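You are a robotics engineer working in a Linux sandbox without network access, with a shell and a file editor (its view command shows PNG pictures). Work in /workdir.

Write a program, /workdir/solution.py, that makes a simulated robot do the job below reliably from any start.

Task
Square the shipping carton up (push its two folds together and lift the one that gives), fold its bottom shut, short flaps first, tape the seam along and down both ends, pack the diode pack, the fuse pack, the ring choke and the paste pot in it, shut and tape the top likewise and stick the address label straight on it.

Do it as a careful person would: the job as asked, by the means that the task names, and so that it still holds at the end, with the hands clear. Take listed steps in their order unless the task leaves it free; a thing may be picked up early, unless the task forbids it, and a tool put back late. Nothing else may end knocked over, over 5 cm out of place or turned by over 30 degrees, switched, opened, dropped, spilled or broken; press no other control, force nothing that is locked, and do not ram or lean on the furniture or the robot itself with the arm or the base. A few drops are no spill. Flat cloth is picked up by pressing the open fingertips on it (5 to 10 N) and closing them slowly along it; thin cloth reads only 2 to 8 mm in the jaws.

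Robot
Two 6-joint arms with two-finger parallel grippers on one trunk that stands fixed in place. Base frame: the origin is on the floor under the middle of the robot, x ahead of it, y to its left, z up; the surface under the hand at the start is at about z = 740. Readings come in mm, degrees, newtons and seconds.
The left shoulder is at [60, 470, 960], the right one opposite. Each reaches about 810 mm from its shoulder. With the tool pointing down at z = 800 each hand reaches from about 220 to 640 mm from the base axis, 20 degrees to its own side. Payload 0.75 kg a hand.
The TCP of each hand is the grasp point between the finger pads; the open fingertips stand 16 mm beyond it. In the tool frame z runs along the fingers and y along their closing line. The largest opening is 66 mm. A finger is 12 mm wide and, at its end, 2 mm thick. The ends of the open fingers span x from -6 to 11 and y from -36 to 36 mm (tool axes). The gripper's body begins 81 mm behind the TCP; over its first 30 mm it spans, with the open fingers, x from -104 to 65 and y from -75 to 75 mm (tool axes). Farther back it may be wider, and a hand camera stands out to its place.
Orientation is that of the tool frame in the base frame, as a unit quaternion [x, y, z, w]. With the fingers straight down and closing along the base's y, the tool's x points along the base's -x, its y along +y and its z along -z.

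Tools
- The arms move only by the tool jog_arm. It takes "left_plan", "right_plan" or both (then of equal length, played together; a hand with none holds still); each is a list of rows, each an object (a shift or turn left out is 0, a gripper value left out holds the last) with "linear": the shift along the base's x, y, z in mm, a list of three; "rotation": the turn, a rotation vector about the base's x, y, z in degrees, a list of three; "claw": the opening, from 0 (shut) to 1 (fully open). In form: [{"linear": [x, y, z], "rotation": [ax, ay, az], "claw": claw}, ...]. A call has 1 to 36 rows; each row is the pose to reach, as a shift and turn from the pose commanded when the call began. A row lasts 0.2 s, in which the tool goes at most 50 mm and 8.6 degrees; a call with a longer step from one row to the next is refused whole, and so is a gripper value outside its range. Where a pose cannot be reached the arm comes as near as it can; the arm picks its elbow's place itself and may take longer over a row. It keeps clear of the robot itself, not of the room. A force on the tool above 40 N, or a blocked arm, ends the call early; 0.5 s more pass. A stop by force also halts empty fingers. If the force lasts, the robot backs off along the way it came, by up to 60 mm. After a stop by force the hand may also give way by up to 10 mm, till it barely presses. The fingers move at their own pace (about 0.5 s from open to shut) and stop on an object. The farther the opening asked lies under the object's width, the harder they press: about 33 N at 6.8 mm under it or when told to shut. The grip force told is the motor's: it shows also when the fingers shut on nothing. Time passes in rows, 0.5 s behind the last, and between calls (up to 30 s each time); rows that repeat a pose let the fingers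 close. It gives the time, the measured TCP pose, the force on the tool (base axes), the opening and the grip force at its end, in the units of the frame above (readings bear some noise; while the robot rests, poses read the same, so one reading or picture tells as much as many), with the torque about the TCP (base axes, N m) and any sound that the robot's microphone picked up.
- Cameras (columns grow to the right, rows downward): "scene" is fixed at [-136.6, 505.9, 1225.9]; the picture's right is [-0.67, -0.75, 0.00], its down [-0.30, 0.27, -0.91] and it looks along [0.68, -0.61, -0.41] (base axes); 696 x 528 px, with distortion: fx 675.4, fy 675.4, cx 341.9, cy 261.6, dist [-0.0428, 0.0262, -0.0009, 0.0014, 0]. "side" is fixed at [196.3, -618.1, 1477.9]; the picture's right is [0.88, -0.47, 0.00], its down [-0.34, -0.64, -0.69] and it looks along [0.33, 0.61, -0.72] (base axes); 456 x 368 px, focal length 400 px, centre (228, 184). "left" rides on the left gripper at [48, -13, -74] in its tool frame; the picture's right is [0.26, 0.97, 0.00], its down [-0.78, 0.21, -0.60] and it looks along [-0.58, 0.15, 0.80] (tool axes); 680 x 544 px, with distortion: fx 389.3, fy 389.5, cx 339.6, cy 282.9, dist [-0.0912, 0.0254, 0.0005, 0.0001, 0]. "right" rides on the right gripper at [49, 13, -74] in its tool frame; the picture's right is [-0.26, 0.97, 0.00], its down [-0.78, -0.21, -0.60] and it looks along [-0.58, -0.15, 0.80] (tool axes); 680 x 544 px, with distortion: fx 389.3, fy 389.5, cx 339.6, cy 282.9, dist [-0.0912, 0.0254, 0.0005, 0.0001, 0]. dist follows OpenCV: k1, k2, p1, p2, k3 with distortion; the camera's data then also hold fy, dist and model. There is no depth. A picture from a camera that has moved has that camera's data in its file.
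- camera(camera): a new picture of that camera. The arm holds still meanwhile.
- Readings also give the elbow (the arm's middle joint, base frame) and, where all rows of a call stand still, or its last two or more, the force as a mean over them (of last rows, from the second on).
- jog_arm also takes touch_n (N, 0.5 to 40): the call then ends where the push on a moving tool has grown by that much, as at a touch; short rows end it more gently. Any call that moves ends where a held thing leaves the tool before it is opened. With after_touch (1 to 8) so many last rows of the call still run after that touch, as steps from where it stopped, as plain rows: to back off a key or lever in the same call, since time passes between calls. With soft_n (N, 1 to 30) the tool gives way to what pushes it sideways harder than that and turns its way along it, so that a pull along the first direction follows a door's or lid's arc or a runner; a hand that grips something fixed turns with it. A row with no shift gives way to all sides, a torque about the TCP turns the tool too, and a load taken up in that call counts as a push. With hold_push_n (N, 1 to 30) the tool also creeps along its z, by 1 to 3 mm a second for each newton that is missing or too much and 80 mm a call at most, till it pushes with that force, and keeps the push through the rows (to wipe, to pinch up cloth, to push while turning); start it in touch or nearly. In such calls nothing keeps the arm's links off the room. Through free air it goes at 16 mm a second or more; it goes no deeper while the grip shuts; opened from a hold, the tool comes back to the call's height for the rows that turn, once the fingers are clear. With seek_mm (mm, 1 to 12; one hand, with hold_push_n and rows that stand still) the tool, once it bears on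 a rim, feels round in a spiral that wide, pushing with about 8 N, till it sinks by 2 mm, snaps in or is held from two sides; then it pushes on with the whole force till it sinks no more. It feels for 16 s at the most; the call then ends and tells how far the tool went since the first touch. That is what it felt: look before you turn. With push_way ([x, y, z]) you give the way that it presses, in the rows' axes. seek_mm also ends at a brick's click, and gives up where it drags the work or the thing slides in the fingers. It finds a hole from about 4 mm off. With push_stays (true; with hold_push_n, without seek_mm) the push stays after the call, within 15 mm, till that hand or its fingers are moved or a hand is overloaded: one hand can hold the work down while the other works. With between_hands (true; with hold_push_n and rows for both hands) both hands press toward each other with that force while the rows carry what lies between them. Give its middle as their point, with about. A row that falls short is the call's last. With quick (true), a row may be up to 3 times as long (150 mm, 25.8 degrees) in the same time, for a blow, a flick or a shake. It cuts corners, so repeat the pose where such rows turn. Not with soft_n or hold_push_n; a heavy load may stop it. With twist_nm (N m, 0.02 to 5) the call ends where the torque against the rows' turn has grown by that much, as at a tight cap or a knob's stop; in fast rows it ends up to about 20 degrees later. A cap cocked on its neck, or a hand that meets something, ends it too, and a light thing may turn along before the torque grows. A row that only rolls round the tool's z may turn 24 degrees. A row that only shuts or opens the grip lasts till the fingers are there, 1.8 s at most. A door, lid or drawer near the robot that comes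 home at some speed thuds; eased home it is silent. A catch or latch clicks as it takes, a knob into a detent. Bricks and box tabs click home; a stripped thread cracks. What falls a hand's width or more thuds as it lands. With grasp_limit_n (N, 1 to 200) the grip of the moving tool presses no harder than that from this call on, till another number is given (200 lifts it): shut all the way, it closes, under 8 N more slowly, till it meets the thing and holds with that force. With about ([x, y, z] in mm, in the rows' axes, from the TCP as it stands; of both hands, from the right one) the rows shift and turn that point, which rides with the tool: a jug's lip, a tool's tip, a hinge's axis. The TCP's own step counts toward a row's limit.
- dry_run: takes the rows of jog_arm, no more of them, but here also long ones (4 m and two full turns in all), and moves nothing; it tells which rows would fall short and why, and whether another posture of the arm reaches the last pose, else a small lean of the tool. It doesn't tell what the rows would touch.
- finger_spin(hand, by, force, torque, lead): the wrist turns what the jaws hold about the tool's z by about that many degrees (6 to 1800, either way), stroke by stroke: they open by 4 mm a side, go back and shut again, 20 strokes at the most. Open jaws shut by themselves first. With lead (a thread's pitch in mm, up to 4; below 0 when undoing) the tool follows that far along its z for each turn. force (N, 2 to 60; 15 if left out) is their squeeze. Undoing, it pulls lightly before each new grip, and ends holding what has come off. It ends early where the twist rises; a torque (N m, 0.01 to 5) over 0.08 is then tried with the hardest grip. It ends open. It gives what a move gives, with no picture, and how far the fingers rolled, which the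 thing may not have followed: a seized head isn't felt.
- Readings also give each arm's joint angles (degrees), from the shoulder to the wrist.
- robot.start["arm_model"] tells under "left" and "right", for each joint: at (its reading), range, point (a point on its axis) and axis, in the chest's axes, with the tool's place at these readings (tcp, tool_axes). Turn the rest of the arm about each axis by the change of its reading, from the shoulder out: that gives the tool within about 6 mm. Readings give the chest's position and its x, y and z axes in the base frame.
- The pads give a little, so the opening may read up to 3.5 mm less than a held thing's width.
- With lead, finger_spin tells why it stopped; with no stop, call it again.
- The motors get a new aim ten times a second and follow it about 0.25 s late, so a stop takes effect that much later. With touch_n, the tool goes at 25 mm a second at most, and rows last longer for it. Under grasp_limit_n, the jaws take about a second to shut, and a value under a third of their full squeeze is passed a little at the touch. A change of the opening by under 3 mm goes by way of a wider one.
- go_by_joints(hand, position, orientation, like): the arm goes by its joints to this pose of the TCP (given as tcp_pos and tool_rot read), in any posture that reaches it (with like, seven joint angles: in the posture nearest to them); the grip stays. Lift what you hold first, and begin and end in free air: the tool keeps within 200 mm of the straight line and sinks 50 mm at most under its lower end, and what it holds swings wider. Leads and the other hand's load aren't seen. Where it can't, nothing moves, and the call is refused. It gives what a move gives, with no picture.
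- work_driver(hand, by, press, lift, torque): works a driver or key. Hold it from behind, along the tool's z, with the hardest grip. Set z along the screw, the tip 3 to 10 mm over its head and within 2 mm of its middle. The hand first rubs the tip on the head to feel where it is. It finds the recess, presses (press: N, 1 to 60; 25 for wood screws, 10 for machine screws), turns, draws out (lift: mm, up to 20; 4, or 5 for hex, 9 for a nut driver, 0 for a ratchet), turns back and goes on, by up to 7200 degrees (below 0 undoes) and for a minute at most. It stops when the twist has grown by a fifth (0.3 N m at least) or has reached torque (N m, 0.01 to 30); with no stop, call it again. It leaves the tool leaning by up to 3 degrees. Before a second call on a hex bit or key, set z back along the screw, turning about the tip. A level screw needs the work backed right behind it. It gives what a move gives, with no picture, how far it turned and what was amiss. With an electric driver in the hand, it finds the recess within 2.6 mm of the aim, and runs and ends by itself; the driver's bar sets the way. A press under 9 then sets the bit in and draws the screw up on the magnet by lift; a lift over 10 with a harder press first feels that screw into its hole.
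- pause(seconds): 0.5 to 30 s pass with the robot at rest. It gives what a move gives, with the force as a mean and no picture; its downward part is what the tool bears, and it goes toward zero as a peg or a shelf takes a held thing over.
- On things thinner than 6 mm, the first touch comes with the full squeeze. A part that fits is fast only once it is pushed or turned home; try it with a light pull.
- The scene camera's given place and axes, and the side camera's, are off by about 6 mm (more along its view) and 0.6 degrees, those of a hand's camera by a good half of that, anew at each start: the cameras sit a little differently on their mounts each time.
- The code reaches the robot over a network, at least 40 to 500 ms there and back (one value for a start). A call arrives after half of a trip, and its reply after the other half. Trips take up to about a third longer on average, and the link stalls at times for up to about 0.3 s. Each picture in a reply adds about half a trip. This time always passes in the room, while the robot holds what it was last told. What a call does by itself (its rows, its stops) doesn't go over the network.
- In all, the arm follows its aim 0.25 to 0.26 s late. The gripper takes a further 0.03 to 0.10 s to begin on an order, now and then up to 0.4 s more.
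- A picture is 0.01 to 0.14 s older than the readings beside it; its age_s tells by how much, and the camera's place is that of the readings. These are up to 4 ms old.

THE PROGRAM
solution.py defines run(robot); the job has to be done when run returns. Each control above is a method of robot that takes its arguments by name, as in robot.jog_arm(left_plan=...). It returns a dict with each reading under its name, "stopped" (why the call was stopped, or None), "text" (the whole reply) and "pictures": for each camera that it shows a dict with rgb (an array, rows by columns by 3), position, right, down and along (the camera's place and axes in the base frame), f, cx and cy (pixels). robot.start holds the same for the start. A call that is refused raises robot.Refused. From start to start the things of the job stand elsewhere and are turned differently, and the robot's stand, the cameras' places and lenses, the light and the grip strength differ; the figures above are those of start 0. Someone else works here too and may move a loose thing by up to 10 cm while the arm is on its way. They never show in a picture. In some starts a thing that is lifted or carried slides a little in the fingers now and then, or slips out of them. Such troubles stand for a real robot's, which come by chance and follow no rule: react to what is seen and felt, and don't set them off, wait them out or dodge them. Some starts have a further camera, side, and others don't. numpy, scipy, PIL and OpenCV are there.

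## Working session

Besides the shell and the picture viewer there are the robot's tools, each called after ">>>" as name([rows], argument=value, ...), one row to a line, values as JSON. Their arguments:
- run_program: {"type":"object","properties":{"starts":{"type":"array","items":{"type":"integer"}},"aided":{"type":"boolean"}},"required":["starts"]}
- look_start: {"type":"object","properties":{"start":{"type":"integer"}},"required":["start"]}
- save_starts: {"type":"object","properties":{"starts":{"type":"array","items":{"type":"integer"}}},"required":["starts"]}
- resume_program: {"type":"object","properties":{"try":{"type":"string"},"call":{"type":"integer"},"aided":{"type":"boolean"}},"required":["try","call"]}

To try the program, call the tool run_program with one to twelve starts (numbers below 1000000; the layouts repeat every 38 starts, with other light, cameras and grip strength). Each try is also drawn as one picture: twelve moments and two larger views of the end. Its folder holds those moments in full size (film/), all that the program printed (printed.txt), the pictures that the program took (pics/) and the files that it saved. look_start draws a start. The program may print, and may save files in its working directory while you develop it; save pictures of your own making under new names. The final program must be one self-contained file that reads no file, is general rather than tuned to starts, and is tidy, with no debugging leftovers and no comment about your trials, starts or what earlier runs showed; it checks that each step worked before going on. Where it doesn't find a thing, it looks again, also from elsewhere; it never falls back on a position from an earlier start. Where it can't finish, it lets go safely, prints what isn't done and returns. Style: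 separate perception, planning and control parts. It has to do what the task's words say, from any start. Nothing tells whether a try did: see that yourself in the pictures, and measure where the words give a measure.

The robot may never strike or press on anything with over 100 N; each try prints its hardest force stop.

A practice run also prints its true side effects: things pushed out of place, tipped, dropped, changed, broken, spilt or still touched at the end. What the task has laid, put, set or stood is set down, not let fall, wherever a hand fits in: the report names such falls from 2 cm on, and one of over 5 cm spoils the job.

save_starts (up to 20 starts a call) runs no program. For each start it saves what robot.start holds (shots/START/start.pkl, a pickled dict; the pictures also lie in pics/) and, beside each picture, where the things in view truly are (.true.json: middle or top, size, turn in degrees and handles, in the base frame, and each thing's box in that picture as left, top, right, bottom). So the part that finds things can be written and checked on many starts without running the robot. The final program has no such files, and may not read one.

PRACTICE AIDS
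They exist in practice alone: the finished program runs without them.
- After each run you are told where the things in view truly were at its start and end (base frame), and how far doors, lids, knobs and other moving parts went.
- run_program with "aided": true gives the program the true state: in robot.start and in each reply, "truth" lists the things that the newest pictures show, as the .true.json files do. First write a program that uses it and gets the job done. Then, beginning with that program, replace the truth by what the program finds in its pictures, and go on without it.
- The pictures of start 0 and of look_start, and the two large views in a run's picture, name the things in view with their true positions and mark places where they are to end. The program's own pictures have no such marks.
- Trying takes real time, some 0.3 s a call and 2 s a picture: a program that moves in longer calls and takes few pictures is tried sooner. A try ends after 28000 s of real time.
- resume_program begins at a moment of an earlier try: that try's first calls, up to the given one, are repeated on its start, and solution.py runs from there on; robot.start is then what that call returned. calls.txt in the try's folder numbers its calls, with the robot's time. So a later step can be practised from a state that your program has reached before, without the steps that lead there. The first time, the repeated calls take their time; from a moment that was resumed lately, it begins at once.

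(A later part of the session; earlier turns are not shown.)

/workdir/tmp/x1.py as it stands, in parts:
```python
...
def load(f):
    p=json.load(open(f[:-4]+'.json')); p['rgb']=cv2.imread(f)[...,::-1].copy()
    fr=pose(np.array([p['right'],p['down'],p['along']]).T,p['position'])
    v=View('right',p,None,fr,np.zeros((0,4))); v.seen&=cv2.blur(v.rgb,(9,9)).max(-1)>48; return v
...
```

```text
truly, parts that move: shipping carton front bottom flap turns from 90 (shut) to 0 (open) degrees: 0 at the start, -1.8 to 90.4 on the way, 90 at the end; shipping carton back bottom flap turns from 90 (shut) to 0 (open) degrees: 0 at the start, -4 to 90.6 on the way, 90 at the end; shipping carton left bottom flap turns from 90 (shut) to 0 (open) degrees: 0 at the start, 0 to 117.8 on the way, 89.7 at the end; shipping carton right bottom flap turns from 90 (shut) to 0 (open) degrees: -0 at the start, -0.5 to 125.7 on the way, 89.7 at the end; shipping carton back wall turns from 90 (shut) to 0 (open) degrees: 178 at the start, 45 to 178 on the way, 92.6 at the end; shipping carton left wall turns from 90 (shut) to 0 (open) degrees: 2 at the start, 2 to 135 on the way, 87.4 at the end; shipping carton right wall turns from 90 (shut) to 0 (open) degrees: 2 at the start, 2 to 135 on the way, 87.4 at the end; shipping carton right top flap turns from 90 (shut) to 0 (open) degrees: -0 at the start, -0 to 118.3 on the way, 89.8 at the end
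stopped in row 5 (right hand): the arm was blocked (hand on something outside); the commanded pose is now the measured one
stopped in row 5 (right hand): the held thing left the tool; the commanded pose is now the measured one
The carton is packed, taped and labelled.

start 2291: the program ran to its end; ended at 2018 s after 846 calls; force stops 0; side effects: none; picture: runs/081_start2291/film.png
truly, at the start (base frame, mm): shipping carton middle [450.0, -51.0, 742.0], turned -82.0 degrees; diode pack middle [609.0, 203.0, 759.0], turned 98.0 degrees; shipping carton inside top [411.0, -57.0, 813.0], turned -82.0 degrees; fuse pack middle [596.0, 299.0, 760.0], turned 98.0 degrees; ring choke middle [685.0, 210.0, 756.0], turned 98.0 degrees; paste pot middle [672.0, 304.0, 760.0], turned 98.0 degrees; address label middle [430.0, 141.0, 815.0], turned -96.0 degrees; shipping carton left bottom flap middle [369.0, -32.0, 748.0], turned to 0.0 degrees (shut 90.0, open 0.0); shipping carton front bottom flap middle [369.0, -62.0, 742.0], turned to 0.0 degrees (shut 90.0, open 0.0); shipping carton left wall middle [446.0, -21.0, 748.0], turned to 2.0 degrees (shut 90.0, open 0.0); shipping carton back bottom flap middle [388.0, -201.0, 751.0], turned to 0.0 degrees (shut 90.0, open 0.0); shipping carton back wall middle [469.0, -190.0, 751.0], turned to 178.0 degrees (shut 90.0, open 0.0); shipping carton right bottom flap middle [396.0, -230.0, 744.0], turned to -0.0 degrees (shut 90.0, open 0.0); shipping carton left top flap middle [523.0, -11.0, 748.0], turned to 0.0 degrees (shut 90.0, open 0.0); shipping carton right wall middle [473.0, -220.0, 744.0], turned to 2.0 degrees (shut 90.0, open 0.0); shipping carton front top flap middle [531.0,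 -40.0, 742.0], turned to 0.0 degrees (shut 90.0, open 0.0)
truly, at the end (base frame, mm): shipping carton middle [400.0, -205.0, 787.0], turned 156.0 degrees; diode pack middle [458.0, -122.0, 760.0], turned 59.0 degrees; shipping carton inside top [429.0, -139.0, 748.0], turned 156.0 degrees; fuse pack middle [406.0, -94.0, 762.0], turned 67.0 degrees; ring choke middle [426.0, -185.0, 757.0], turned -38.0 degrees; paste pot middle [376.0, -163.0, 762.0], turned -37.0 degrees; address label middle [435.0, -120.0, 835.0], turned -113.0 degrees; shipping carton front top flap middle [414.0, -172.0, 833.0], turned to 90.1 degrees (shut 90.0, open 0.0); shipping carton left top flap middle [486.0, -166.0, 829.0], turned to 89.8 degrees (shut 90.0, open 0.0); red tape gun middle [507.0, -443.0, 769.0], turned 13.0 degrees; shipping carton right top flap middle [366.0, -110.0, 829.0], turned to 89.8 degrees (shut 90.0, open 0.0); shipping carton back top flap middle [437.0, -104.0, 833.0], turned to 90.2 degrees (shut 90.0, open 0.0); label feeder middle [446.0, 144.0, 777.0], turned -98.0 degrees; shipping carton left wall middle [519.0, -178.0, 787.0], turned to 87.4 degrees (shut 90.0, open 0.0); shipping carton right wall middle [332.0, -97.0, 787.0], turned to 87.4 degrees (shut 90.0, open 0.0); shipping carton left bottom flap middle [486.0, -166.0, 745.0], turned to 89.7 degrees (shut 90.0, open 0.0)
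truly, parts that move: shipping carton left bottom flap turns from 90 (shut) to 0 (open) degrees: 0 at the start, 0 to 125.4 on the way, 89.7 at the end; shipping carton front bottom flap turns from 90 (shut) to 0 (open) degrees: 0 at the start, -1.2 to 90.4 on the way, 90 at the end; shipping carton left wall turns from 90 (shut) to 0 (open) degrees: 2 at the start, 2 to 135 on the way, 87.4 at the end; shipping carton back bottom flap turns from 90 (shut) to 0 (open) degrees: 0 at the start, -0.2 to 90.6 on the way, 90 at the end; shipping carton back wall turns from 90 (shut) to 0 (open) degrees: 178 at the start, 45 to 178 on the way, 92.6 at the end; shipping carton right bottom flap turns from 90 (shut) to 0 (open) degrees: -0 at the start, -0 to 125.9 on the way, 89.7 at the end; shipping carton left top flap turns from 90 (shut) to 0 (open) degrees: 0 at the start, 0 to 126.5 on the way, 89.8 at the end; shipping carton right wall turns from 90 (shut) to 0 (open) degrees: 2 at the start, 2 to 135 on the way, 87.4 at the end
the fold did not give
The carton is packed, taped and labelled.

start 2294: the program ran to its end; ended at 1823 s after 832 calls; force stops 0; side effects: none; picture: runs/081_start2294/film.png
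truly, at the start (base frame, mm): shipping carton middle [471.0, -92.0, 742.0], turned -98.0 degrees; diode pack middle [602.0, 241.0, 759.0], turned -90.0 degrees; shipping carton inside top [432.0, -87.0, 813.0], turned -98.0 degrees; fuse pack middle [602.0, 144.0, 760.0], turned -90.0 degrees; ring choke middle [526.0, 243.0, 756.0], turned -90.0 degrees; paste pot middle [526.0, 148.0, 760.0], turned -90.0 degrees; address label middle [350.0, 204.0, 815.0], turned -83.0 degrees; label feeder middle [376.0, 207.0, 777.0], turned -83.0 degrees; shipping carton left bottom flap middle [398.0, -52.0, 748.0], turned to 0.0 degrees (shut 90.0, open 0.0); shipping carton front bottom flap middle [390.0, -81.0, 742.0], turned to 0.0 degrees (shut 90.0, open 0.0); goods tray middle [564.0, 198.0, 746.0], turned -90.0 degrees; shipping carton back bottom flap middle [372.0, -220.0, 751.0], turned to 0.0 degrees (shut 90.0, open 0.0); shipping carton left wall middle [475.0, -62.0, 748.0], turned to 2.0 degrees (shut 90.0, open 0.0); shipping carton right bottom flap middle [371.0, -250.0, 744.0], turned to -0.0 degrees (shut 90.0, open 0.0); shipping carton back wall middle [452.0, -231.0, 751.0], turned to 178.0 degrees (shut 90.0, open 0.0); shipping carton left top flap middle [552.0, -73.0, 748.0], turned to 0.0 degrees (shut 90.0, open 0.0)
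truly, at the end (base frame, mm): shipping carton middle [407.0, -198.0, 787.0], turned 157.0 degrees; diode pack middle [465.0, -116.0, 760.0], turned 69.0 degrees; shipping carton inside top [435.0, -132.0, 748.0], turned 157.0 degrees; fuse pack middle [416.0, -82.0, 762.0], turned 66.0 degrees; address label middle [442.0, -111.0, 835.0], turned -111.0 degrees; shipping carton front top flap middle [421.0, -165.0, 833.0], turned to 90.1 degrees (shut 90.0, open 0.0); label feeder middle [376.0, 207.0, 777.0], turned -83.0 degrees; red tape gun middle [505.0, -421.0, 769.0], turned 19.0 degrees; shipping carton left top flap middle [493.0, -157.0, 829.0], turned to 89.8 degrees (shut 90.0, open 0.0); shipping carton right top flap middle [372.0, -104.0, 829.0], turned to 89.8 degrees (shut 90.0, open 0.0); shipping carton back top flap middle [444.0, -96.0, 833.0], turned to 90.2 degrees (shut 90.0, open 0.0); shipping carton front bottom flap middle [421.0, -165.0, 742.0], turned to 90.0 degrees (shut 90.0, open 0.0); shipping carton right wall middle [338.0, -92.0, 787.0], turned to 87.7 degrees (shut 90.0, open 0.0); shipping carton left wall middle [526.0, -170.0, 787.0], turned to 87.7 degrees (shut 90.0, open 0.0); shipping carton left bottom flap middle [493.0, -157.0, 745.0], turned to 89.7 degrees (shut 90.0, open 0.0); shipping carton back wall middle [457.0, -64.0, 787.0], turned to 92.3 degrees (shut 90.0, open 0.0)
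truly, parts that move: shipping carton left bottom flap turns from 90 (shut) to 0 (open) degrees: 0 at the start, 0 to 119 on the way, 89.7 at the end; shipping carton front bottom flap turns from 90 (shut) to 0 (open) degrees: 0 at the start, -4.1 to 90.4 on the way, 90 at the end; shipping carton back bottom flap turns from 90 (shut) to 0 (open) degrees: 0 at the start, -5 to 90.5 on the way, 90 at the end; shipping carton left wall turns from 90 (shut) to 0 (open) degrees: 2 at the start, 2 to 92.1 on the way, 87.7 at the end; shipping carton right bottom flap turns from 90 (shut) to 0 (open) degrees: -0 at the start, -0 to 125.4 on the way, 89.7 at the end; shipping carton back wall turns from 90 (shut) to 0 (open) degrees: 178 at the start, 45 to 178 on the way, 92.3 at the end; shipping carton left top flap turns from 90 (shut) to 0 (open) degrees: 0 at the start, -0.1 to 126.8 on the way, 89.8 at the end; shipping carton back top flap turns from 90 (shut) to 0 (open) degrees: 0 at the start, -2 to 90.5 on the way, 90.2 at the end
The carton is packed, taped and labelled.

start 2297: the program ran to its end; ended at 1907 s after 909 calls; force stops 0; side effects: none; picture: runs/081_start2297/film.png
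truly, at the start (base frame, mm): shipping carton middle [501.0, -147.0, 742.0], turned -95.0 degrees; diode pack middle [608.0, 207.0, 759.0], turned -90.0 degrees; shipping carton inside top [461.0, -144.0, 813.0], turned -95.0 degrees; fuse pack middle [608.0, 110.0, 760.0], turned -90.0 degrees; ring choke middle [532.0, 210.0, 756.0], turned -90.0 degrees; paste pot middle [532.0, 115.0, 760.0], turned -90.0 degrees; address label middle [374.0, 112.0, 815.0], turned -95.0 degrees; shipping carton front bottom flap middle [420.0, -141.0, 742.0], turned to 0.0 degrees (shut 90.0, open 0.0); shipping carton left bottom flap middle [426.0, -111.0, 748.0], turned to 0.0 degrees (shut 90.0, open 0.0); label feeder middle [400.0, 110.0, 777.0], turned -95.0 degrees; shipping carton back bottom flap middle [409.0, -280.0, 751.0], turned to 0.0 degrees (shut 90.0, open 0.0); shipping carton left wall middle [503.0, -117.0, 748.0], turned to 2.0 degrees (shut 90.0, open 0.0); shipping carton right bottom flap middle [410.0, -311.0, 744.0], turned to -0.0 degrees (shut 90.0, open 0.0); shipping carton back wall middle [490.0, -287.0, 751.0], turned to 178.0 degrees (shut 90.0, open 0.0); shipping carton right wall middle [488.0, -317.0, 744.0], turned to 2.0 degrees (shut 90.0, open 0.0); shipping carton left top flap middle [580.0, -123.0, 748.0], turned to 0.0 degrees (shut 90.0, open 0.0)
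truly, at the end (base frame, mm): shipping carton middle [390.0, -202.0, 787.0], turned 154.0 degrees; diode pack middle [452.0, -123.0, 760.0], turned -121.0 degrees; shipping carton inside top [421.0, -137.0, 748.0], turned 154.0 degrees; fuse pack middle [411.0, -93.0, 761.0], turned -112.0 degrees; ring choke middle [416.0, -184.0, 757.0], turned 179.0 degrees; paste pot middle [364.0, -159.0, 762.0], turned 80.0 degrees; address label middle [428.0, -122.0, 836.0], turned -115.0 degrees; shipping carton front top flap middle [405.0, -169.0, 833.0], turned to 90.1 degrees (shut 90.0, open 0.0); red tape gun middle [483.0, -459.0, 769.0], turned -7.0 degrees; shipping carton left top flap middle [477.0, -166.0, 829.0], turned to 89.8 degrees (shut 90.0, open 0.0); shipping carton right top flap middle [359.0, -105.0, 829.0], turned to 89.8 degrees (shut 90.0, open 0.0); shipping carton back top flap middle [431.0, -102.0, 833.0], turned to 90.1 degrees (shut 90.0, open 0.0); shipping carton front bottom flap middle [405.0, -169.0, 742.0], turned to 90.0 degrees (shut 90.0, open 0.0); label feeder middle [383.0, 117.0, 777.0], turned -96.0 degrees; shipping carton left wall middle [510.0, -180.0, 787.0], turned to 87.4 degrees (shut 90.0, open 0.0); shipping carton right wall middle [327.0, -91.0, 787.0], turned to 87.4 degrees (shut 90.0, open 0.0)
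truly, parts that move: shipping carton front bottom flap turns from 90 (shut) to 0 (open) degrees: 0 at the start, -3 to 90.4 on the way, 90 at the end; shipping carton left bottom flap turns from 90 (shut) to 0 (open) degrees: 0 at the start, 0 to 118.1 on the way, 89.7 at the end; shipping carton back bottom flap turns from 90 (shut) to 0 (open) degrees: 0 at the start, -4.1 to 90.5 on the way, 90 at the end; shipping carton left wall turns from 90 (shut) to 0 (open) degrees: 2 at the start, 2 to 135 on the way, 87.4 at the end; shipping carton right bottom flap turns from 90 (shut) to 0 (open) degrees: -0 at the start, -0.1 to 125.6 on the way, 89.7 at the end; shipping carton back wall turns from 90 (shut) to 0 (open) degrees: 178 at the start, 45 to 178 on the way, 92.6 at the end; shipping carton right wall turns from 90 (shut) to 0 (open) degrees: 2 at the start, 2 to 135 on the way, 87.4 at the end; shipping carton left top flap turns from 90 (shut) to 0 (open) degrees: 0 at the start, -0.2 to 126.7 on the way, 89.8 at the end
The carton is packed, taped and labelled.

start 2300: the program ran to its end; ended at 2066 s after 837 calls; force stops 0; side effects: none; picture: runs/081_start2300/film.png
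truly, at the start (base frame, mm): shipping carton middle [455.0, -115.0, 742.0], turned -90.0 degrees; diode pack middle [646.0, 143.0, 759.0], turned 161.0 degrees; shipping carton inside top [415.0, -115.0, 813.0], turned -90.0 degrees; fuse pack middle [555.0, 175.0, 760.0], turned 161.0 degrees; ring choke middle [674.0, 214.0, 756.0], turned 161.0 degrees; paste pot middle [584.0, 245.0, 760.0], turned 161.0 degrees; address label middle [364.0, 150.0, 815.0], turned -90.0 degrees; shipping carton left bottom flap middle [378.0, -85.0, 748.0], turned to 0.0 degrees (shut 90.0, open 0.0); shipping carton front bottom flap middle [374.0, -115.0, 742.0], turned to 0.0 degrees (shut 90.0, open 0.0); label feeder middle [390.0, 150.0, 777.0], turned -90.0 degrees; shipping carton left wall middle [455.0, -85.0, 748.0], turned to 2.0 degrees (shut 90.0, open 0.0); shipping carton back bottom flap middle [374.0, -255.0, 751.0], turned to 0.0 degrees (shut 90.0, open 0.0); shipping carton back wall middle [455.0, -255.0, 751.0], turned to 178.0 degrees (shut 90.0, open 0.0); shipping carton left top flap middle [532.0, -85.0, 748.0], turned to 0.0 degrees (shut 90.0, open 0.0); shipping carton front top flap middle [536.0, -115.0, 742.0], turned to 0.0 degrees (shut 90.0, open 0.0); shipping carton back top flap middle [536.0, -255.0, 751.0], turned to 0.0 degrees (shut 90.0, open 0.0)
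truly, at the end (base frame, mm): shipping carton middle [421.0, -202.0, 787.0], turned 155.0 degrees; diode pack middle [480.0, -122.0, 760.0], turned 68.0 degrees; shipping carton inside top [451.0, -137.0, 748.0], turned 155.0 degrees; fuse pack middle [428.0, -91.0, 762.0], turned 66.0 degrees; ring choke middle [449.0, -184.0, 757.0], turned -17.0 degrees; paste pot middle [397.0, -160.0, 762.0], turned 4.0 degrees; address label middle [455.0, -115.0, 835.0], turned -113.0 degrees; shipping carton front top flap middle [436.0, -170.0, 833.0], turned to 90.1 degrees (shut 90.0, open 0.0); label feeder middle [379.0, 155.0, 777.0], turned -90.0 degrees; shipping carton right top flap middle [388.0, -107.0, 829.0], turned to 89.8 degrees (shut 90.0, open 0.0); red tape gun middle [495.0, -483.0, 769.0], turned 0.0 degrees; shipping carton left top flap middle [507.0, -165.0, 829.0], turned to 89.8 degrees (shut 90.0, open 0.0); shipping carton back top flap middle [460.0, -102.0, 833.0], turned to 90.1 degrees (shut 90.0, open 0.0); shipping carton front bottom flap middle [436.0, -170.0, 742.0], turned to 90.0 degrees (shut 90.0, open 0.0); shipping carton right wall middle [355.0, -93.0, 787.0], turned to 87.2 degrees (shut 90.0, open 0.0); shipping carton left wall middle [540.0, -178.0, 787.0], turned to 87.2 degrees (shut 90.0, open 0.0)
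truly, parts that move: shipping carton left bottom flap turns from 90 (shut) to 0 (open) degrees: 0 at the start, 0 to 118.3 on the way, 89.7 at the end; shipping carton front bottom flap turns from 90 (shut) to 0 (open) degrees: 0 at the start, -4 to 90.4 on the way, 90 at the end; shipping carton left wall turns from 90 (shut) to 0 (open) degrees: 2 at the start, 2 to 135 on the way, 87.2 at the end; shipping carton back bottom flap turns from 90 (shut) to 0 (open) degrees: 0 at the start, -4.9 to 90.5 on the way, 90 at the end; shipping carton back wall turns from 90 (shut) to 0 (open) degrees: 178 at the start, 45 to 178 on the way, 92.8 at the end; shipping carton left top flap turns from 90 (shut) to 0 (open) degrees: 0 at the start, 0 to 131.6 on the way, 89.8 at the end; shipping carton front top flap turns from 90 (shut) to 0 (open) degrees: 0 at the start, -1.3 to 90.4 on the way, 90.1 at the end; shipping carton back top flap turns from 90 (shut) to 0 (open) degrees: 0 at the start, -1.4 to 90.4 on the way, 90.1 at the end
The carton is packed, taped and labelled.

start 2303: the program ran to its end; ended at 1912 s after 837 calls; force stops 0; side effects: none; picture: runs/081_start2303/film.png
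truly, at the start (base frame, mm): shipping carton middle [488.0, -82.0, 742.0], turned -78.0 degrees; diode pack middle [605.0, 228.0, 759.0], turned -2.0 degrees; shipping carton inside top [449.0, -90.0, 813.0], turned -78.0 degrees; fuse pack middle [702.0, 225.0, 760.0], turned -2.0 degrees; ring choke middle [600.0, 152.0, 756.0], turned -2.0 degrees; paste pot middle [695.0, 149.0, 760.0], turned -2.0 degrees; address label middle [397.0, 135.0, 815.0], turned -95.0 degrees; shipping carton left bottom flap middle [406.0, -68.0, 748.0], turned to 0.0 degrees (shut 90.0, open 0.0); shipping carton front bottom flap middle [408.0, -99.0, 742.0], turned to 0.0 degrees (shut 90.0, open 0.0); shipping carton left wall middle [481.0, -52.0, 748.0], turned to 2.0 degrees (shut 90.0, open 0.0); shipping carton back bottom flap middle [437.0, -236.0, 751.0], turned to 0.0 degrees (shut 90.0, open 0.0); label feeder middle [423.0, 133.0, 777.0], turned -95.0 degrees; shipping carton right bottom flap middle [447.0, -264.0, 744.0], turned to -0.0 degrees (shut 90.0, open 0.0); shipping carton back wall middle [517.0, -219.0, 751.0], turned to 178.0 degrees (shut 90.0, open 0.0); shipping carton left top flap middle [557.0, -36.0, 748.0], turned to 0.0 degrees (shut 90.0, open 0.0); shipping carton front top flap middle [567.0, -65.0, 742.0], turned to 0.0 degrees (shut 90.0, open 0.0)
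truly, at the end (base frame, mm): shipping carton middle [389.0, -196.0, 787.0], turned 156.0 degrees; diode pack middle [448.0, -113.0, 760.0], turned -111.0 degrees; shipping carton inside top [418.0, -131.0, 748.0], turned 156.0 degrees; fuse pack middle [400.0, -81.0, 762.0], turned 69.0 degrees; ring choke middle [415.0, -178.0, 757.0], turned -168.0 degrees; paste pot middle [366.0, -156.0, 762.0], turned 168.0 degrees; address label middle [427.0, -110.0, 835.0], turned -111.0 degrees; shipping carton front top flap middle [404.0, -164.0, 833.0], turned to 90.1 degrees (shut 90.0, open 0.0); red tape gun middle [490.0, -442.0, 769.0], turned 4.0 degrees; shipping carton left top flap middle [475.0, -157.0, 829.0], turned to 89.8 degrees (shut 90.0, open 0.0); shipping carton right top flap middle [355.0, -101.0, 829.0], turned to 89.8 degrees (shut 90.0, open 0.0); shipping carton back top flap middle [427.0, -95.0, 833.0], turned to 90.1 degrees (shut 90.0, open 0.0); shipping carton front bottom flap middle [404.0, -164.0, 742.0], turned to 90.0 degrees (shut 90.0, open 0.0); label feeder middle [411.0, 136.0, 777.0], turned -95.0 degrees; shipping carton left wall middle [508.0, -170.0, 787.0], turned to 87.3 degrees (shut 90.0, open 0.0); shipping carton right wall middle [322.0, -88.0, 787.0], turned to 87.3 degrees (shut 90.0, open 0.0)
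truly, parts that move: shipping carton left bottom flap turns from 90 (shut) to 0 (open) degrees: 0 at the start, 0 to 124.8 on the way, 89.7 at the end; shipping carton front bottom flap turns from 90 (shut) to 0 (open) degrees: 0 at the start, -0.7 to 90.4 on the way, 90 at the end; shipping carton left wall turns from 90 (shut) to 0 (open) degrees: 2 at the start, 2 to 135 on the way, 87.3 at the end; shipping carton back bottom flap turns from 90 (shut) to 0 (open) degrees: 0 at the start, -1.9 to 90.7 on the way, 90 at the end; shipping carton right bottom flap turns from 90 (shut) to 0 (open) degrees: -0 at the start, -0 to 125.8 on the way, 89.7 at the end; shipping carton back wall turns from 90 (shut) to 0 (open) degrees: 178 at the start, 45 to 178 on the way, 92.7 at the end; shipping carton left top flap turns from 90 (shut) to 0 (open) degrees: 0 at the start, 0 to 126.6 on the way, 89.8 at the end; shipping carton front top flap turns from 90 (shut) to 0 (open) degrees: 0 at the start, -1.4 to 90.4 on the way, 90.1 at the end
the ring choke is not where it was seen
the paste pot is not where it was seen
The carton is packed, taped and labelled.

start 2306: the program ran to its end; ended at 1815 s after 820 calls; force stops 0; side effects: none; picture: runs/081_start2306/film.png
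truly, at the start (base frame, mm): shipping carton middle [451.0, -78.0, 742.0], turned -68.0 degrees; diode pack middle [622.0, 212.0, 759.0], turned 178.0 degrees; shipping carton inside top [414.0, -93.0, 813.0], turned -68.0 degrees; fuse pack middle [525.0, 214.0, 760.0], turned 178.0 degrees; ring choke middle [627.0, 287.0, 756.0], turned 178.0 degrees; paste pot middle [532.0, 290.0, 760.0], turned 178.0 degrees; address label middle [363.0, 241.0, 815.0], turned -102.0 degrees; shipping carton left bottom flap middle [368.0, -79.0, 748.0], turned to 0.0 degrees (shut 90.0, open 0.0); shipping carton front bottom flap middle [375.0, -108.0, 742.0], turned to 0.0 degrees (shut 90.0, open 0.0); label feeder middle [388.0, 235.0, 777.0], turned -102.0 degrees; shipping carton left wall middle [440.0, -50.0, 748.0], turned to 2.0 degrees (shut 90.0, open 0.0); shipping carton back bottom flap middle [427.0, -238.0, 751.0], turned to 0.0 degrees (shut 90.0, open 0.0); shipping carton back wall middle [503.0, -208.0, 751.0], turned to 178.0 degrees (shut 90.0, open 0.0); shipping carton right bottom flap middle [442.0, -265.0, 744.0], turned to -0.0 degrees (shut 90.0, open 0.0); shipping carton left top flap middle [512.0, -22.0, 748.0], turned to 0.0 degrees (shut 90.0, open 0.0); shipping carton front top flap middle [527.0, -48.0, 742.0], turned to 0.0 degrees (shut 90.0, open 0.0)
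truly, at the end (base frame, mm): shipping carton middle [402.0, -199.0, 787.0], turned 155.0 degrees; diode pack middle [462.0, -121.0, 760.0], turned 67.0 degrees; shipping carton inside top [432.0, -134.0, 748.0], turned 155.0 degrees; fuse pack middle [421.0, -88.0, 761.0], turned 68.0 degrees; ring choke middle [430.0, -176.0, 757.0], turned -9.0 degrees; paste pot middle [378.0, -155.0, 762.0], turned 88.0 degrees; address label middle [434.0, -111.0, 835.0], turned -114.0 degrees; label feeder middle [388.0, 235.0, 777.0], turned -102.0 degrees; shipping carton front top flap middle [417.0, -167.0, 833.0], turned to 90.1 degrees (shut 90.0, open 0.0); shipping carton left top flap middle [489.0, -162.0, 829.0], turned to 89.8 degrees (shut 90.0, open 0.0); shipping carton right top flap middle [370.0, -103.0, 829.0], turned to 89.8 degrees (shut 90.0, open 0.0); shipping carton back top flap middle [442.0, -98.0, 833.0], turned to 90.2 degrees (shut 90.0, open 0.0); shipping carton front bottom flap middle [417.0, -167.0, 742.0], turned to 90.0 degrees (shut 90.0, open 0.0); shipping carton left wall middle [522.0, -175.0, 787.0], turned to 87.3 degrees (shut 90.0, open 0.0); shipping carton right wall middle [337.0, -89.0, 787.0], turned to 87.3 degrees (shut 90.0, open 0.0); shipping carton left bottom flap middle [489.0, -162.0, 745.0], turned to 89.7 degrees (shut 90.0, open 0.0)
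truly, parts that move: shipping carton left bottom flap turns from 90 (shut) to 0 (open) degrees: 0 at the start, 0 to 118.7 on the way, 89.7 at the end; shipping carton front bottom flap turns from 90 (shut) to 0 (open) degrees: 0 at the start, -3.8 to 90.4 on the way, 90 at the end; shipping carton left wall turns from 90 (shut) to 0 (open) degrees: 2 at the start, 2 to 92.1 on the way, 87.3 at the end; shipping carton back bottom flap turns from 90 (shut) to 0 (open) degrees: 0 at the start, -5.3 to 90.5 on the way, 90 at the end; shipping carton back wall turns from 90 (shut) to 0 (open) degrees: 178 at the start, 45 to 178 on the way, 92.7 at the end; shipping carton right bottom flap turns from 90 (shut) to 0 (open) degrees: -0 at the start, -0 to 125 on the way, 89.7 at the end; shipping carton left top flap turns from 90 (shut) to 0 (open) degrees: 0 at the start, 0 to 126.3 on the way, 89.8 at the end; shipping carton front top flap turns from 90 (shut) to 0 (open) degrees: 0 at the start, -1.5 to 90.4 on the way, 90.1 at the end
The carton is packed, taped and labelled.

start 2309: the program ran to its end; ended at 1933 s after 851 calls; force stops 0; side effects: none; picture: runs/081_start2309/film.png
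truly, at the start (base frame, mm): shipping carton middle [477.0, -67.0, 742.0], turned -77.0 degrees; diode pack middle [608.0, 207.0, 759.0], turned -90.0 degrees; shipping carton inside top [438.0, -76.0, 813.0], turned -77.0 degrees; fuse pack middle [608.0, 110.0, 760.0], turned -90.0 degrees; ring choke middle [532.0, 210.0, 756.0], turned -90.0 degrees; paste pot middle [532.0, 115.0, 760.0], turned -90.0 degrees; address label middle [359.0, 151.0, 815.0], turned -115.0 degrees; label feeder middle [383.0, 140.0, 777.0], turned -115.0 degrees; goods tray middle [570.0, 165.0, 746.0], turned -90.0 degrees; shipping carton left bottom flap middle [394.0, -56.0, 748.0], turned to 0.0 degrees (shut 90.0, open 0.0); shipping carton front bottom flap middle [397.0, -86.0, 742.0], turned to 0.0 degrees (shut 90.0, open 0.0); shipping carton left wall middle [470.0, -38.0, 748.0], turned to 2.0 degrees (shut 90.0, open 0.0); shipping carton left top flap middle [545.0, -20.0, 748.0], turned to 0.0 degrees (shut 90.0, open 0.0); shipping carton back bottom flap middle [429.0, -222.0, 751.0], turned to 0.0 degrees (shut 90.0, open 0.0); shipping carton right bottom flap middle [440.0, -251.0, 744.0], turned to -0.0 degrees (shut 90.0, open 0.0); shipping carton front top flap middle [556.0, -49.0, 742.0], turned to 0.0 degrees (shut 90.0, open 0.0)
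truly, at the end (base frame, mm): shipping carton middle [410.0, -202.0, 787.0], turned 159.0 degrees; diode pack middle [467.0, -119.0, 761.0], turned -111.0 degrees; shipping carton inside top [436.0, -135.0, 748.0], turned 159.0 degrees; fuse pack middle [414.0, -89.0, 762.0], turned -111.0 degrees; ring choke middle [434.0, -183.0, 757.0], turned -139.0 degrees; paste pot middle [383.0, -161.0, 762.0], turned 82.0 degrees; address label middle [438.0, -115.0, 835.0], turned -110.0 degrees; shipping carton front top flap middle [423.0, -169.0, 833.0], turned to 90.1 degrees (shut 90.0, open 0.0); shipping carton right top flap middle [372.0, -109.0, 829.0], turned to 89.8 degrees (shut 90.0, open 0.0); shipping carton left top flap middle [494.0, -160.0, 829.0], turned to 89.8 degrees (shut 90.0, open 0.0); red tape gun middle [508.0, -441.0, 769.0], turned -18.0 degrees; label feeder middle [383.0, 145.0, 777.0], turned -114.0 degrees; shipping carton back top flap middle [443.0, -99.0, 833.0], turned to 90.1 degrees (shut 90.0, open 0.0); shipping carton front bottom flap middle [423.0, -169.0, 742.0], turned to 90.0 degrees (shut 90.0, open 0.0); shipping carton right wall middle [338.0, -97.0, 787.0], turned to 87.3 degrees (shut 90.0, open 0.0); shipping carton left wall middle [528.0, -171.0, 787.0], turned to 87.3 degrees (shut 90.0, open 0.0)
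truly, parts that move: shipping carton left bottom flap turns from 90 (shut) to 0 (open) degrees: 0 at the start, 0 to 124.7 on the way, 89.7 at the end; shipping carton front bottom flap turns from 90 (shut) to 0 (open) degrees: 0 at the start, -0.8 to 90.4 on the way, 90 at the end; shipping carton left wall turns from 90 (shut) to 0 (open) degrees: 2 at the start, 2 to 92.1 on the way, 87.3 at the end; shipping carton left top flap turns from 90 (shut) to 0 (open) degrees: 0 at the start, 0 to 126.5 on the way, 89.8 at the end; shipping carton back bottom flap turns from 90 (shut) to 0 (open) degrees: 0 at the start, -1.2 to 90.5 on the way, 90 at the end; shipping carton right bottom flap turns from 90 (shut) to 0 (open) degrees: -0 at the start, -0 to 126.3 on the way, 89.7 at the end; shipping carton front top flap turns from 90 (shut) to 0 (open) degrees: 0 at the start, -0.9 to 90.4 on the way, 90.1 at the end; shipping carton right wall turns from 90 (shut) to 0 (open) degrees: 2 at the start, 2 to 135 on the way, 87.3 at the end
the fold did not give
the carton is not where it was seen
the carton is not where it was seen
The carton is packed, taped and labelled.

start 2312: the program ran to its end; ended at 1894 s after 844 calls; force stops 0; side effects: none; picture: runs/081_start2312/film.png
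truly, at the start (base frame, mm): shipping carton middle [432.0, -132.0, 742.0], turned -101.0 degrees; diode pack middle [608.0, 157.0, 759.0], turned -90.0 degrees; shipping carton inside top [393.0, -124.0, 813.0], turned -101.0 degrees; fuse pack middle [608.0, 60.0, 760.0], turned -90.0 degrees; ring choke middle [532.0, 160.0, 756.0], turned -90.0 degrees; paste pot middle [532.0, 65.0, 760.0], turned -90.0 degrees; address label middle [360.0, 126.0, 815.0], turned -89.0 degrees; shipping carton left bottom flap middle [361.0, -88.0, 748.0], turned to 0.0 degrees (shut 90.0, open 0.0); shipping carton front bottom flap middle [352.0, -117.0, 742.0], turned to 0.0 degrees (shut 90.0, open 0.0); shipping carton left wall middle [437.0, -102.0, 748.0], turned to 2.0 degrees (shut 90.0, open 0.0); shipping carton back bottom flap middle [326.0, -254.0, 751.0], turned to 0.0 degrees (shut 90.0, open 0.0); shipping carton back wall middle [406.0, -269.0, 751.0], turned to 178.0 degrees (shut 90.0, open 0.0); shipping carton right bottom flap middle [324.0, -284.0, 744.0], turned to -0.0 degrees (shut 90.0, open 0.0); shipping carton left top flap middle [513.0, -116.0, 748.0], turned to 0.0 degrees (shut 90.0, open 0.0); shipping carton front top flap middle [512.0, -147.0, 742.0], turned to 0.0 degrees (shut 90.0, open 0.0); shipping carton right wall middle [400.0, -299.0, 744.0], turned to 2.0 degrees (shut 90.0, open 0.0)
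truly, at the end (base frame, mm): shipping carton middle [397.0, -181.0, 787.0], turned 153.0 degrees; diode pack middle [456.0, -99.0, 760.0], turned 62.0 degrees; shipping carton inside top [429.0, -117.0, 748.0], turned 153.0 degrees; fuse pack middle [410.0, -64.0, 762.0], turned 62.0 degrees; ring choke middle [425.0, -162.0, 757.0], turned 138.0 degrees; paste pot middle [375.0, -137.0, 762.0], turned 82.0 degrees; address label middle [435.0, -92.0, 835.0], turned -114.0 degrees; shipping carton front top flap middle [413.0, -149.0, 833.0], turned to 90.1 degrees (shut 90.0, open 0.0); red tape gun middle [472.0, -498.0, 769.0], turned 5.0 degrees; shipping carton left top flap middle [485.0, -146.0, 829.0], turned to 89.8 degrees (shut 90.0, open 0.0); label feeder middle [374.0, 131.0, 777.0], turned -89.0 degrees; shipping carton right top flap middle [368.0, -84.0, 829.0], turned to 89.8 degrees (shut 90.0, open 0.0); shipping carton back top flap middle [440.0, -82.0, 833.0], turned to 90.1 degrees (shut 90.0, open 0.0); shipping carton front bottom flap middle [413.0, -149.0, 742.0], turned to 90.0 degrees (shut 90.0, open 0.0); shipping carton left wall middle [518.0, -161.0, 787.0], turned to 87.3 degrees (shut 90.0, open 0.0); shipping carton right wall middle [335.0, -70.0, 787.0], turned to 87.3 degrees (shut 90.0, open 0.0)
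truly, parts that move: shipping carton left bottom flap turns from 90 (shut) to 0 (open) degrees: 0 at the start, 0 to 117.7 on the way, 89.7 at the end; shipping carton front bottom flap turns from 90 (shut) to 0 (open) degrees: 0 at the start, -4 to 90.4 on the way, 90 at the end; shipping carton left wall turns from 90 (shut) to 0 (open) degrees: 2 at the start, 2 to 92.1 on the way, 87.3 at the end; shipping carton back bottom flap turns from 90 (shut) to 0 (open) degrees: 0 at the start, -5.2 to 90.5 on the way, 90 at the end; shipping carton back wall turns from 90 (shut) to 0 (open) degrees: 178 at the start, 45 to 178 on the way, 92.7 at the end; shipping carton right bottom flap turns from 90 (shut) to 0 (open) degrees: -0 at the start, -0 to 125.8 on the way, 89.7 at the end; shipping carton left top flap turns from 90 (shut) to 0 (open) degrees: 0 at the start, 0 to 126.3 on the way, 89.8 at the end; shipping carton front top flap turns from 90 (shut) to 0 (open) degrees: 0 at the start, -3 to 90.4 on the way, 90.1 at the end
out of reach
The carton is packed, taped and labelled.
```

```bash
cd /workdir; cmp solution.py runs/081_start2282/solution.py && echo "solution.py is the tested file"; grep -c SETTINGS solution.py; timeout 60 python - <<'E'
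import glob,cv2,json,numpy as np
ends,ins=[],[]
for d in sorted(glob.glob('runs/081_start*')):
    f=sorted(glob.glob(d+'/film/*.png'))[-1]
    im=cv2.resize(cv2.imread(f),(440,334),interpolation=cv2.INTER_AREA); cv2.putText(im,d[-4:],(4,18),0,0.6,(0,255,255),2); ends.append(im)
while len(ends)%4: ends.append(ends[0]*0)
cv2.imwrite('tmp/ends81.png',np.vstack([np.hstack(ends[i:i+4]) for i in range(0,len(ends),4)]))
for f in sorted(glob.glob('runs/081_start2294/pics/*_right.png')):
    j=json.load(open(f[:-4]+'.json')); n=int(f.split('/')[-1].split('_')[0])
    if j['along'][2]<-0.975 and 400<n<760:
        im=cv2.resize(cv2.imread(f),(340,272)); cv2.putText(im,str(n),(4,18),0,0.6,(0,255,255),2); ins.append(im)
ins=ins[-12:]
while len(ins)%4: ins.append(ins[0]*0)
cv2.imwrite('tmp/inside2294.png',np.vstack([np.hstack(ins[i:i+4]) for i in range(0,len(ins),4)]))
E
```

```text
solution.py is the tested file
0
```

View /workdir/tmp/ends81.png

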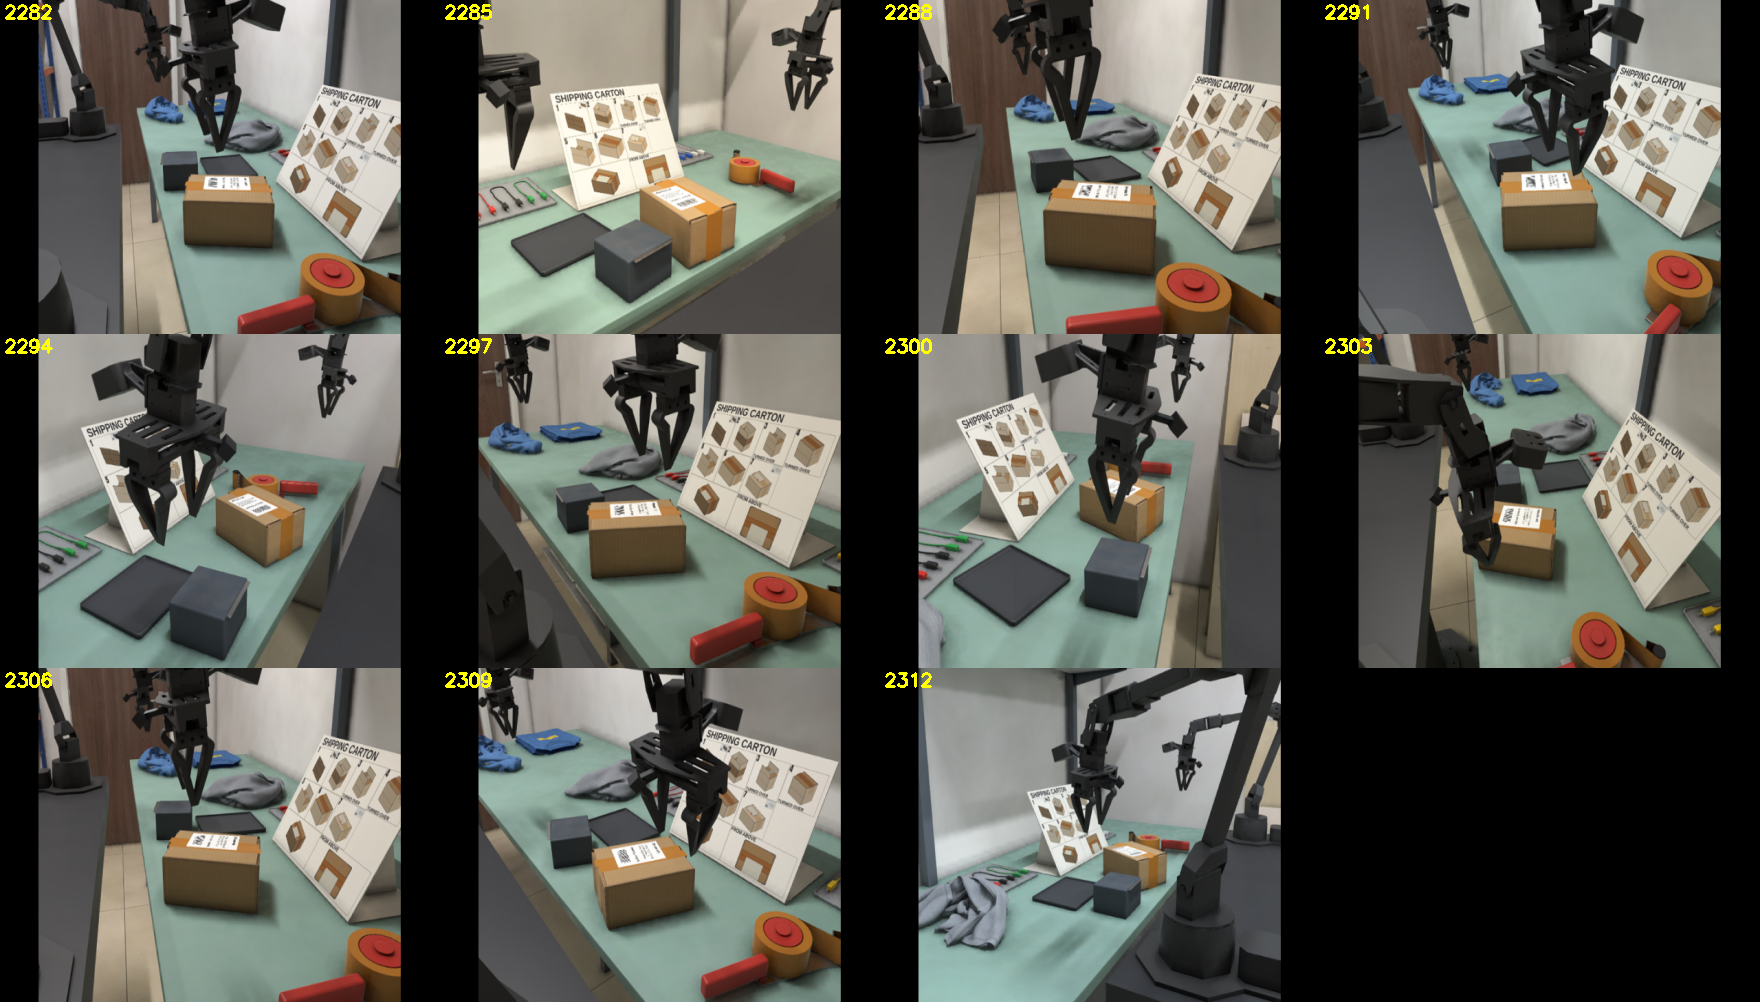

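View /workdir/tmp/inside2294.png

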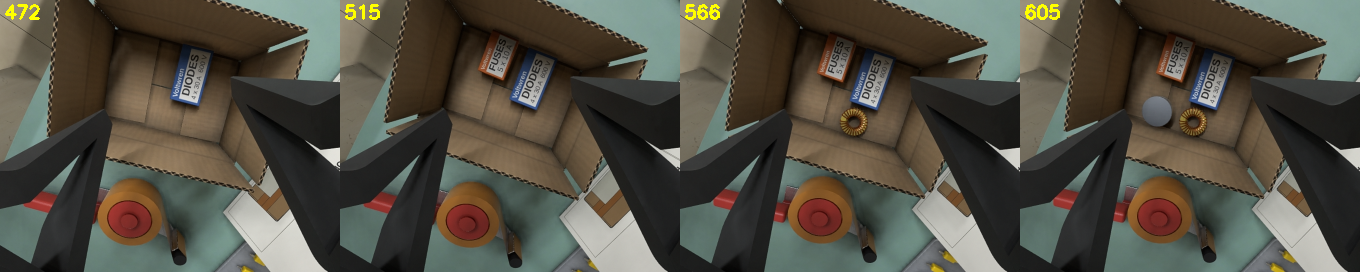

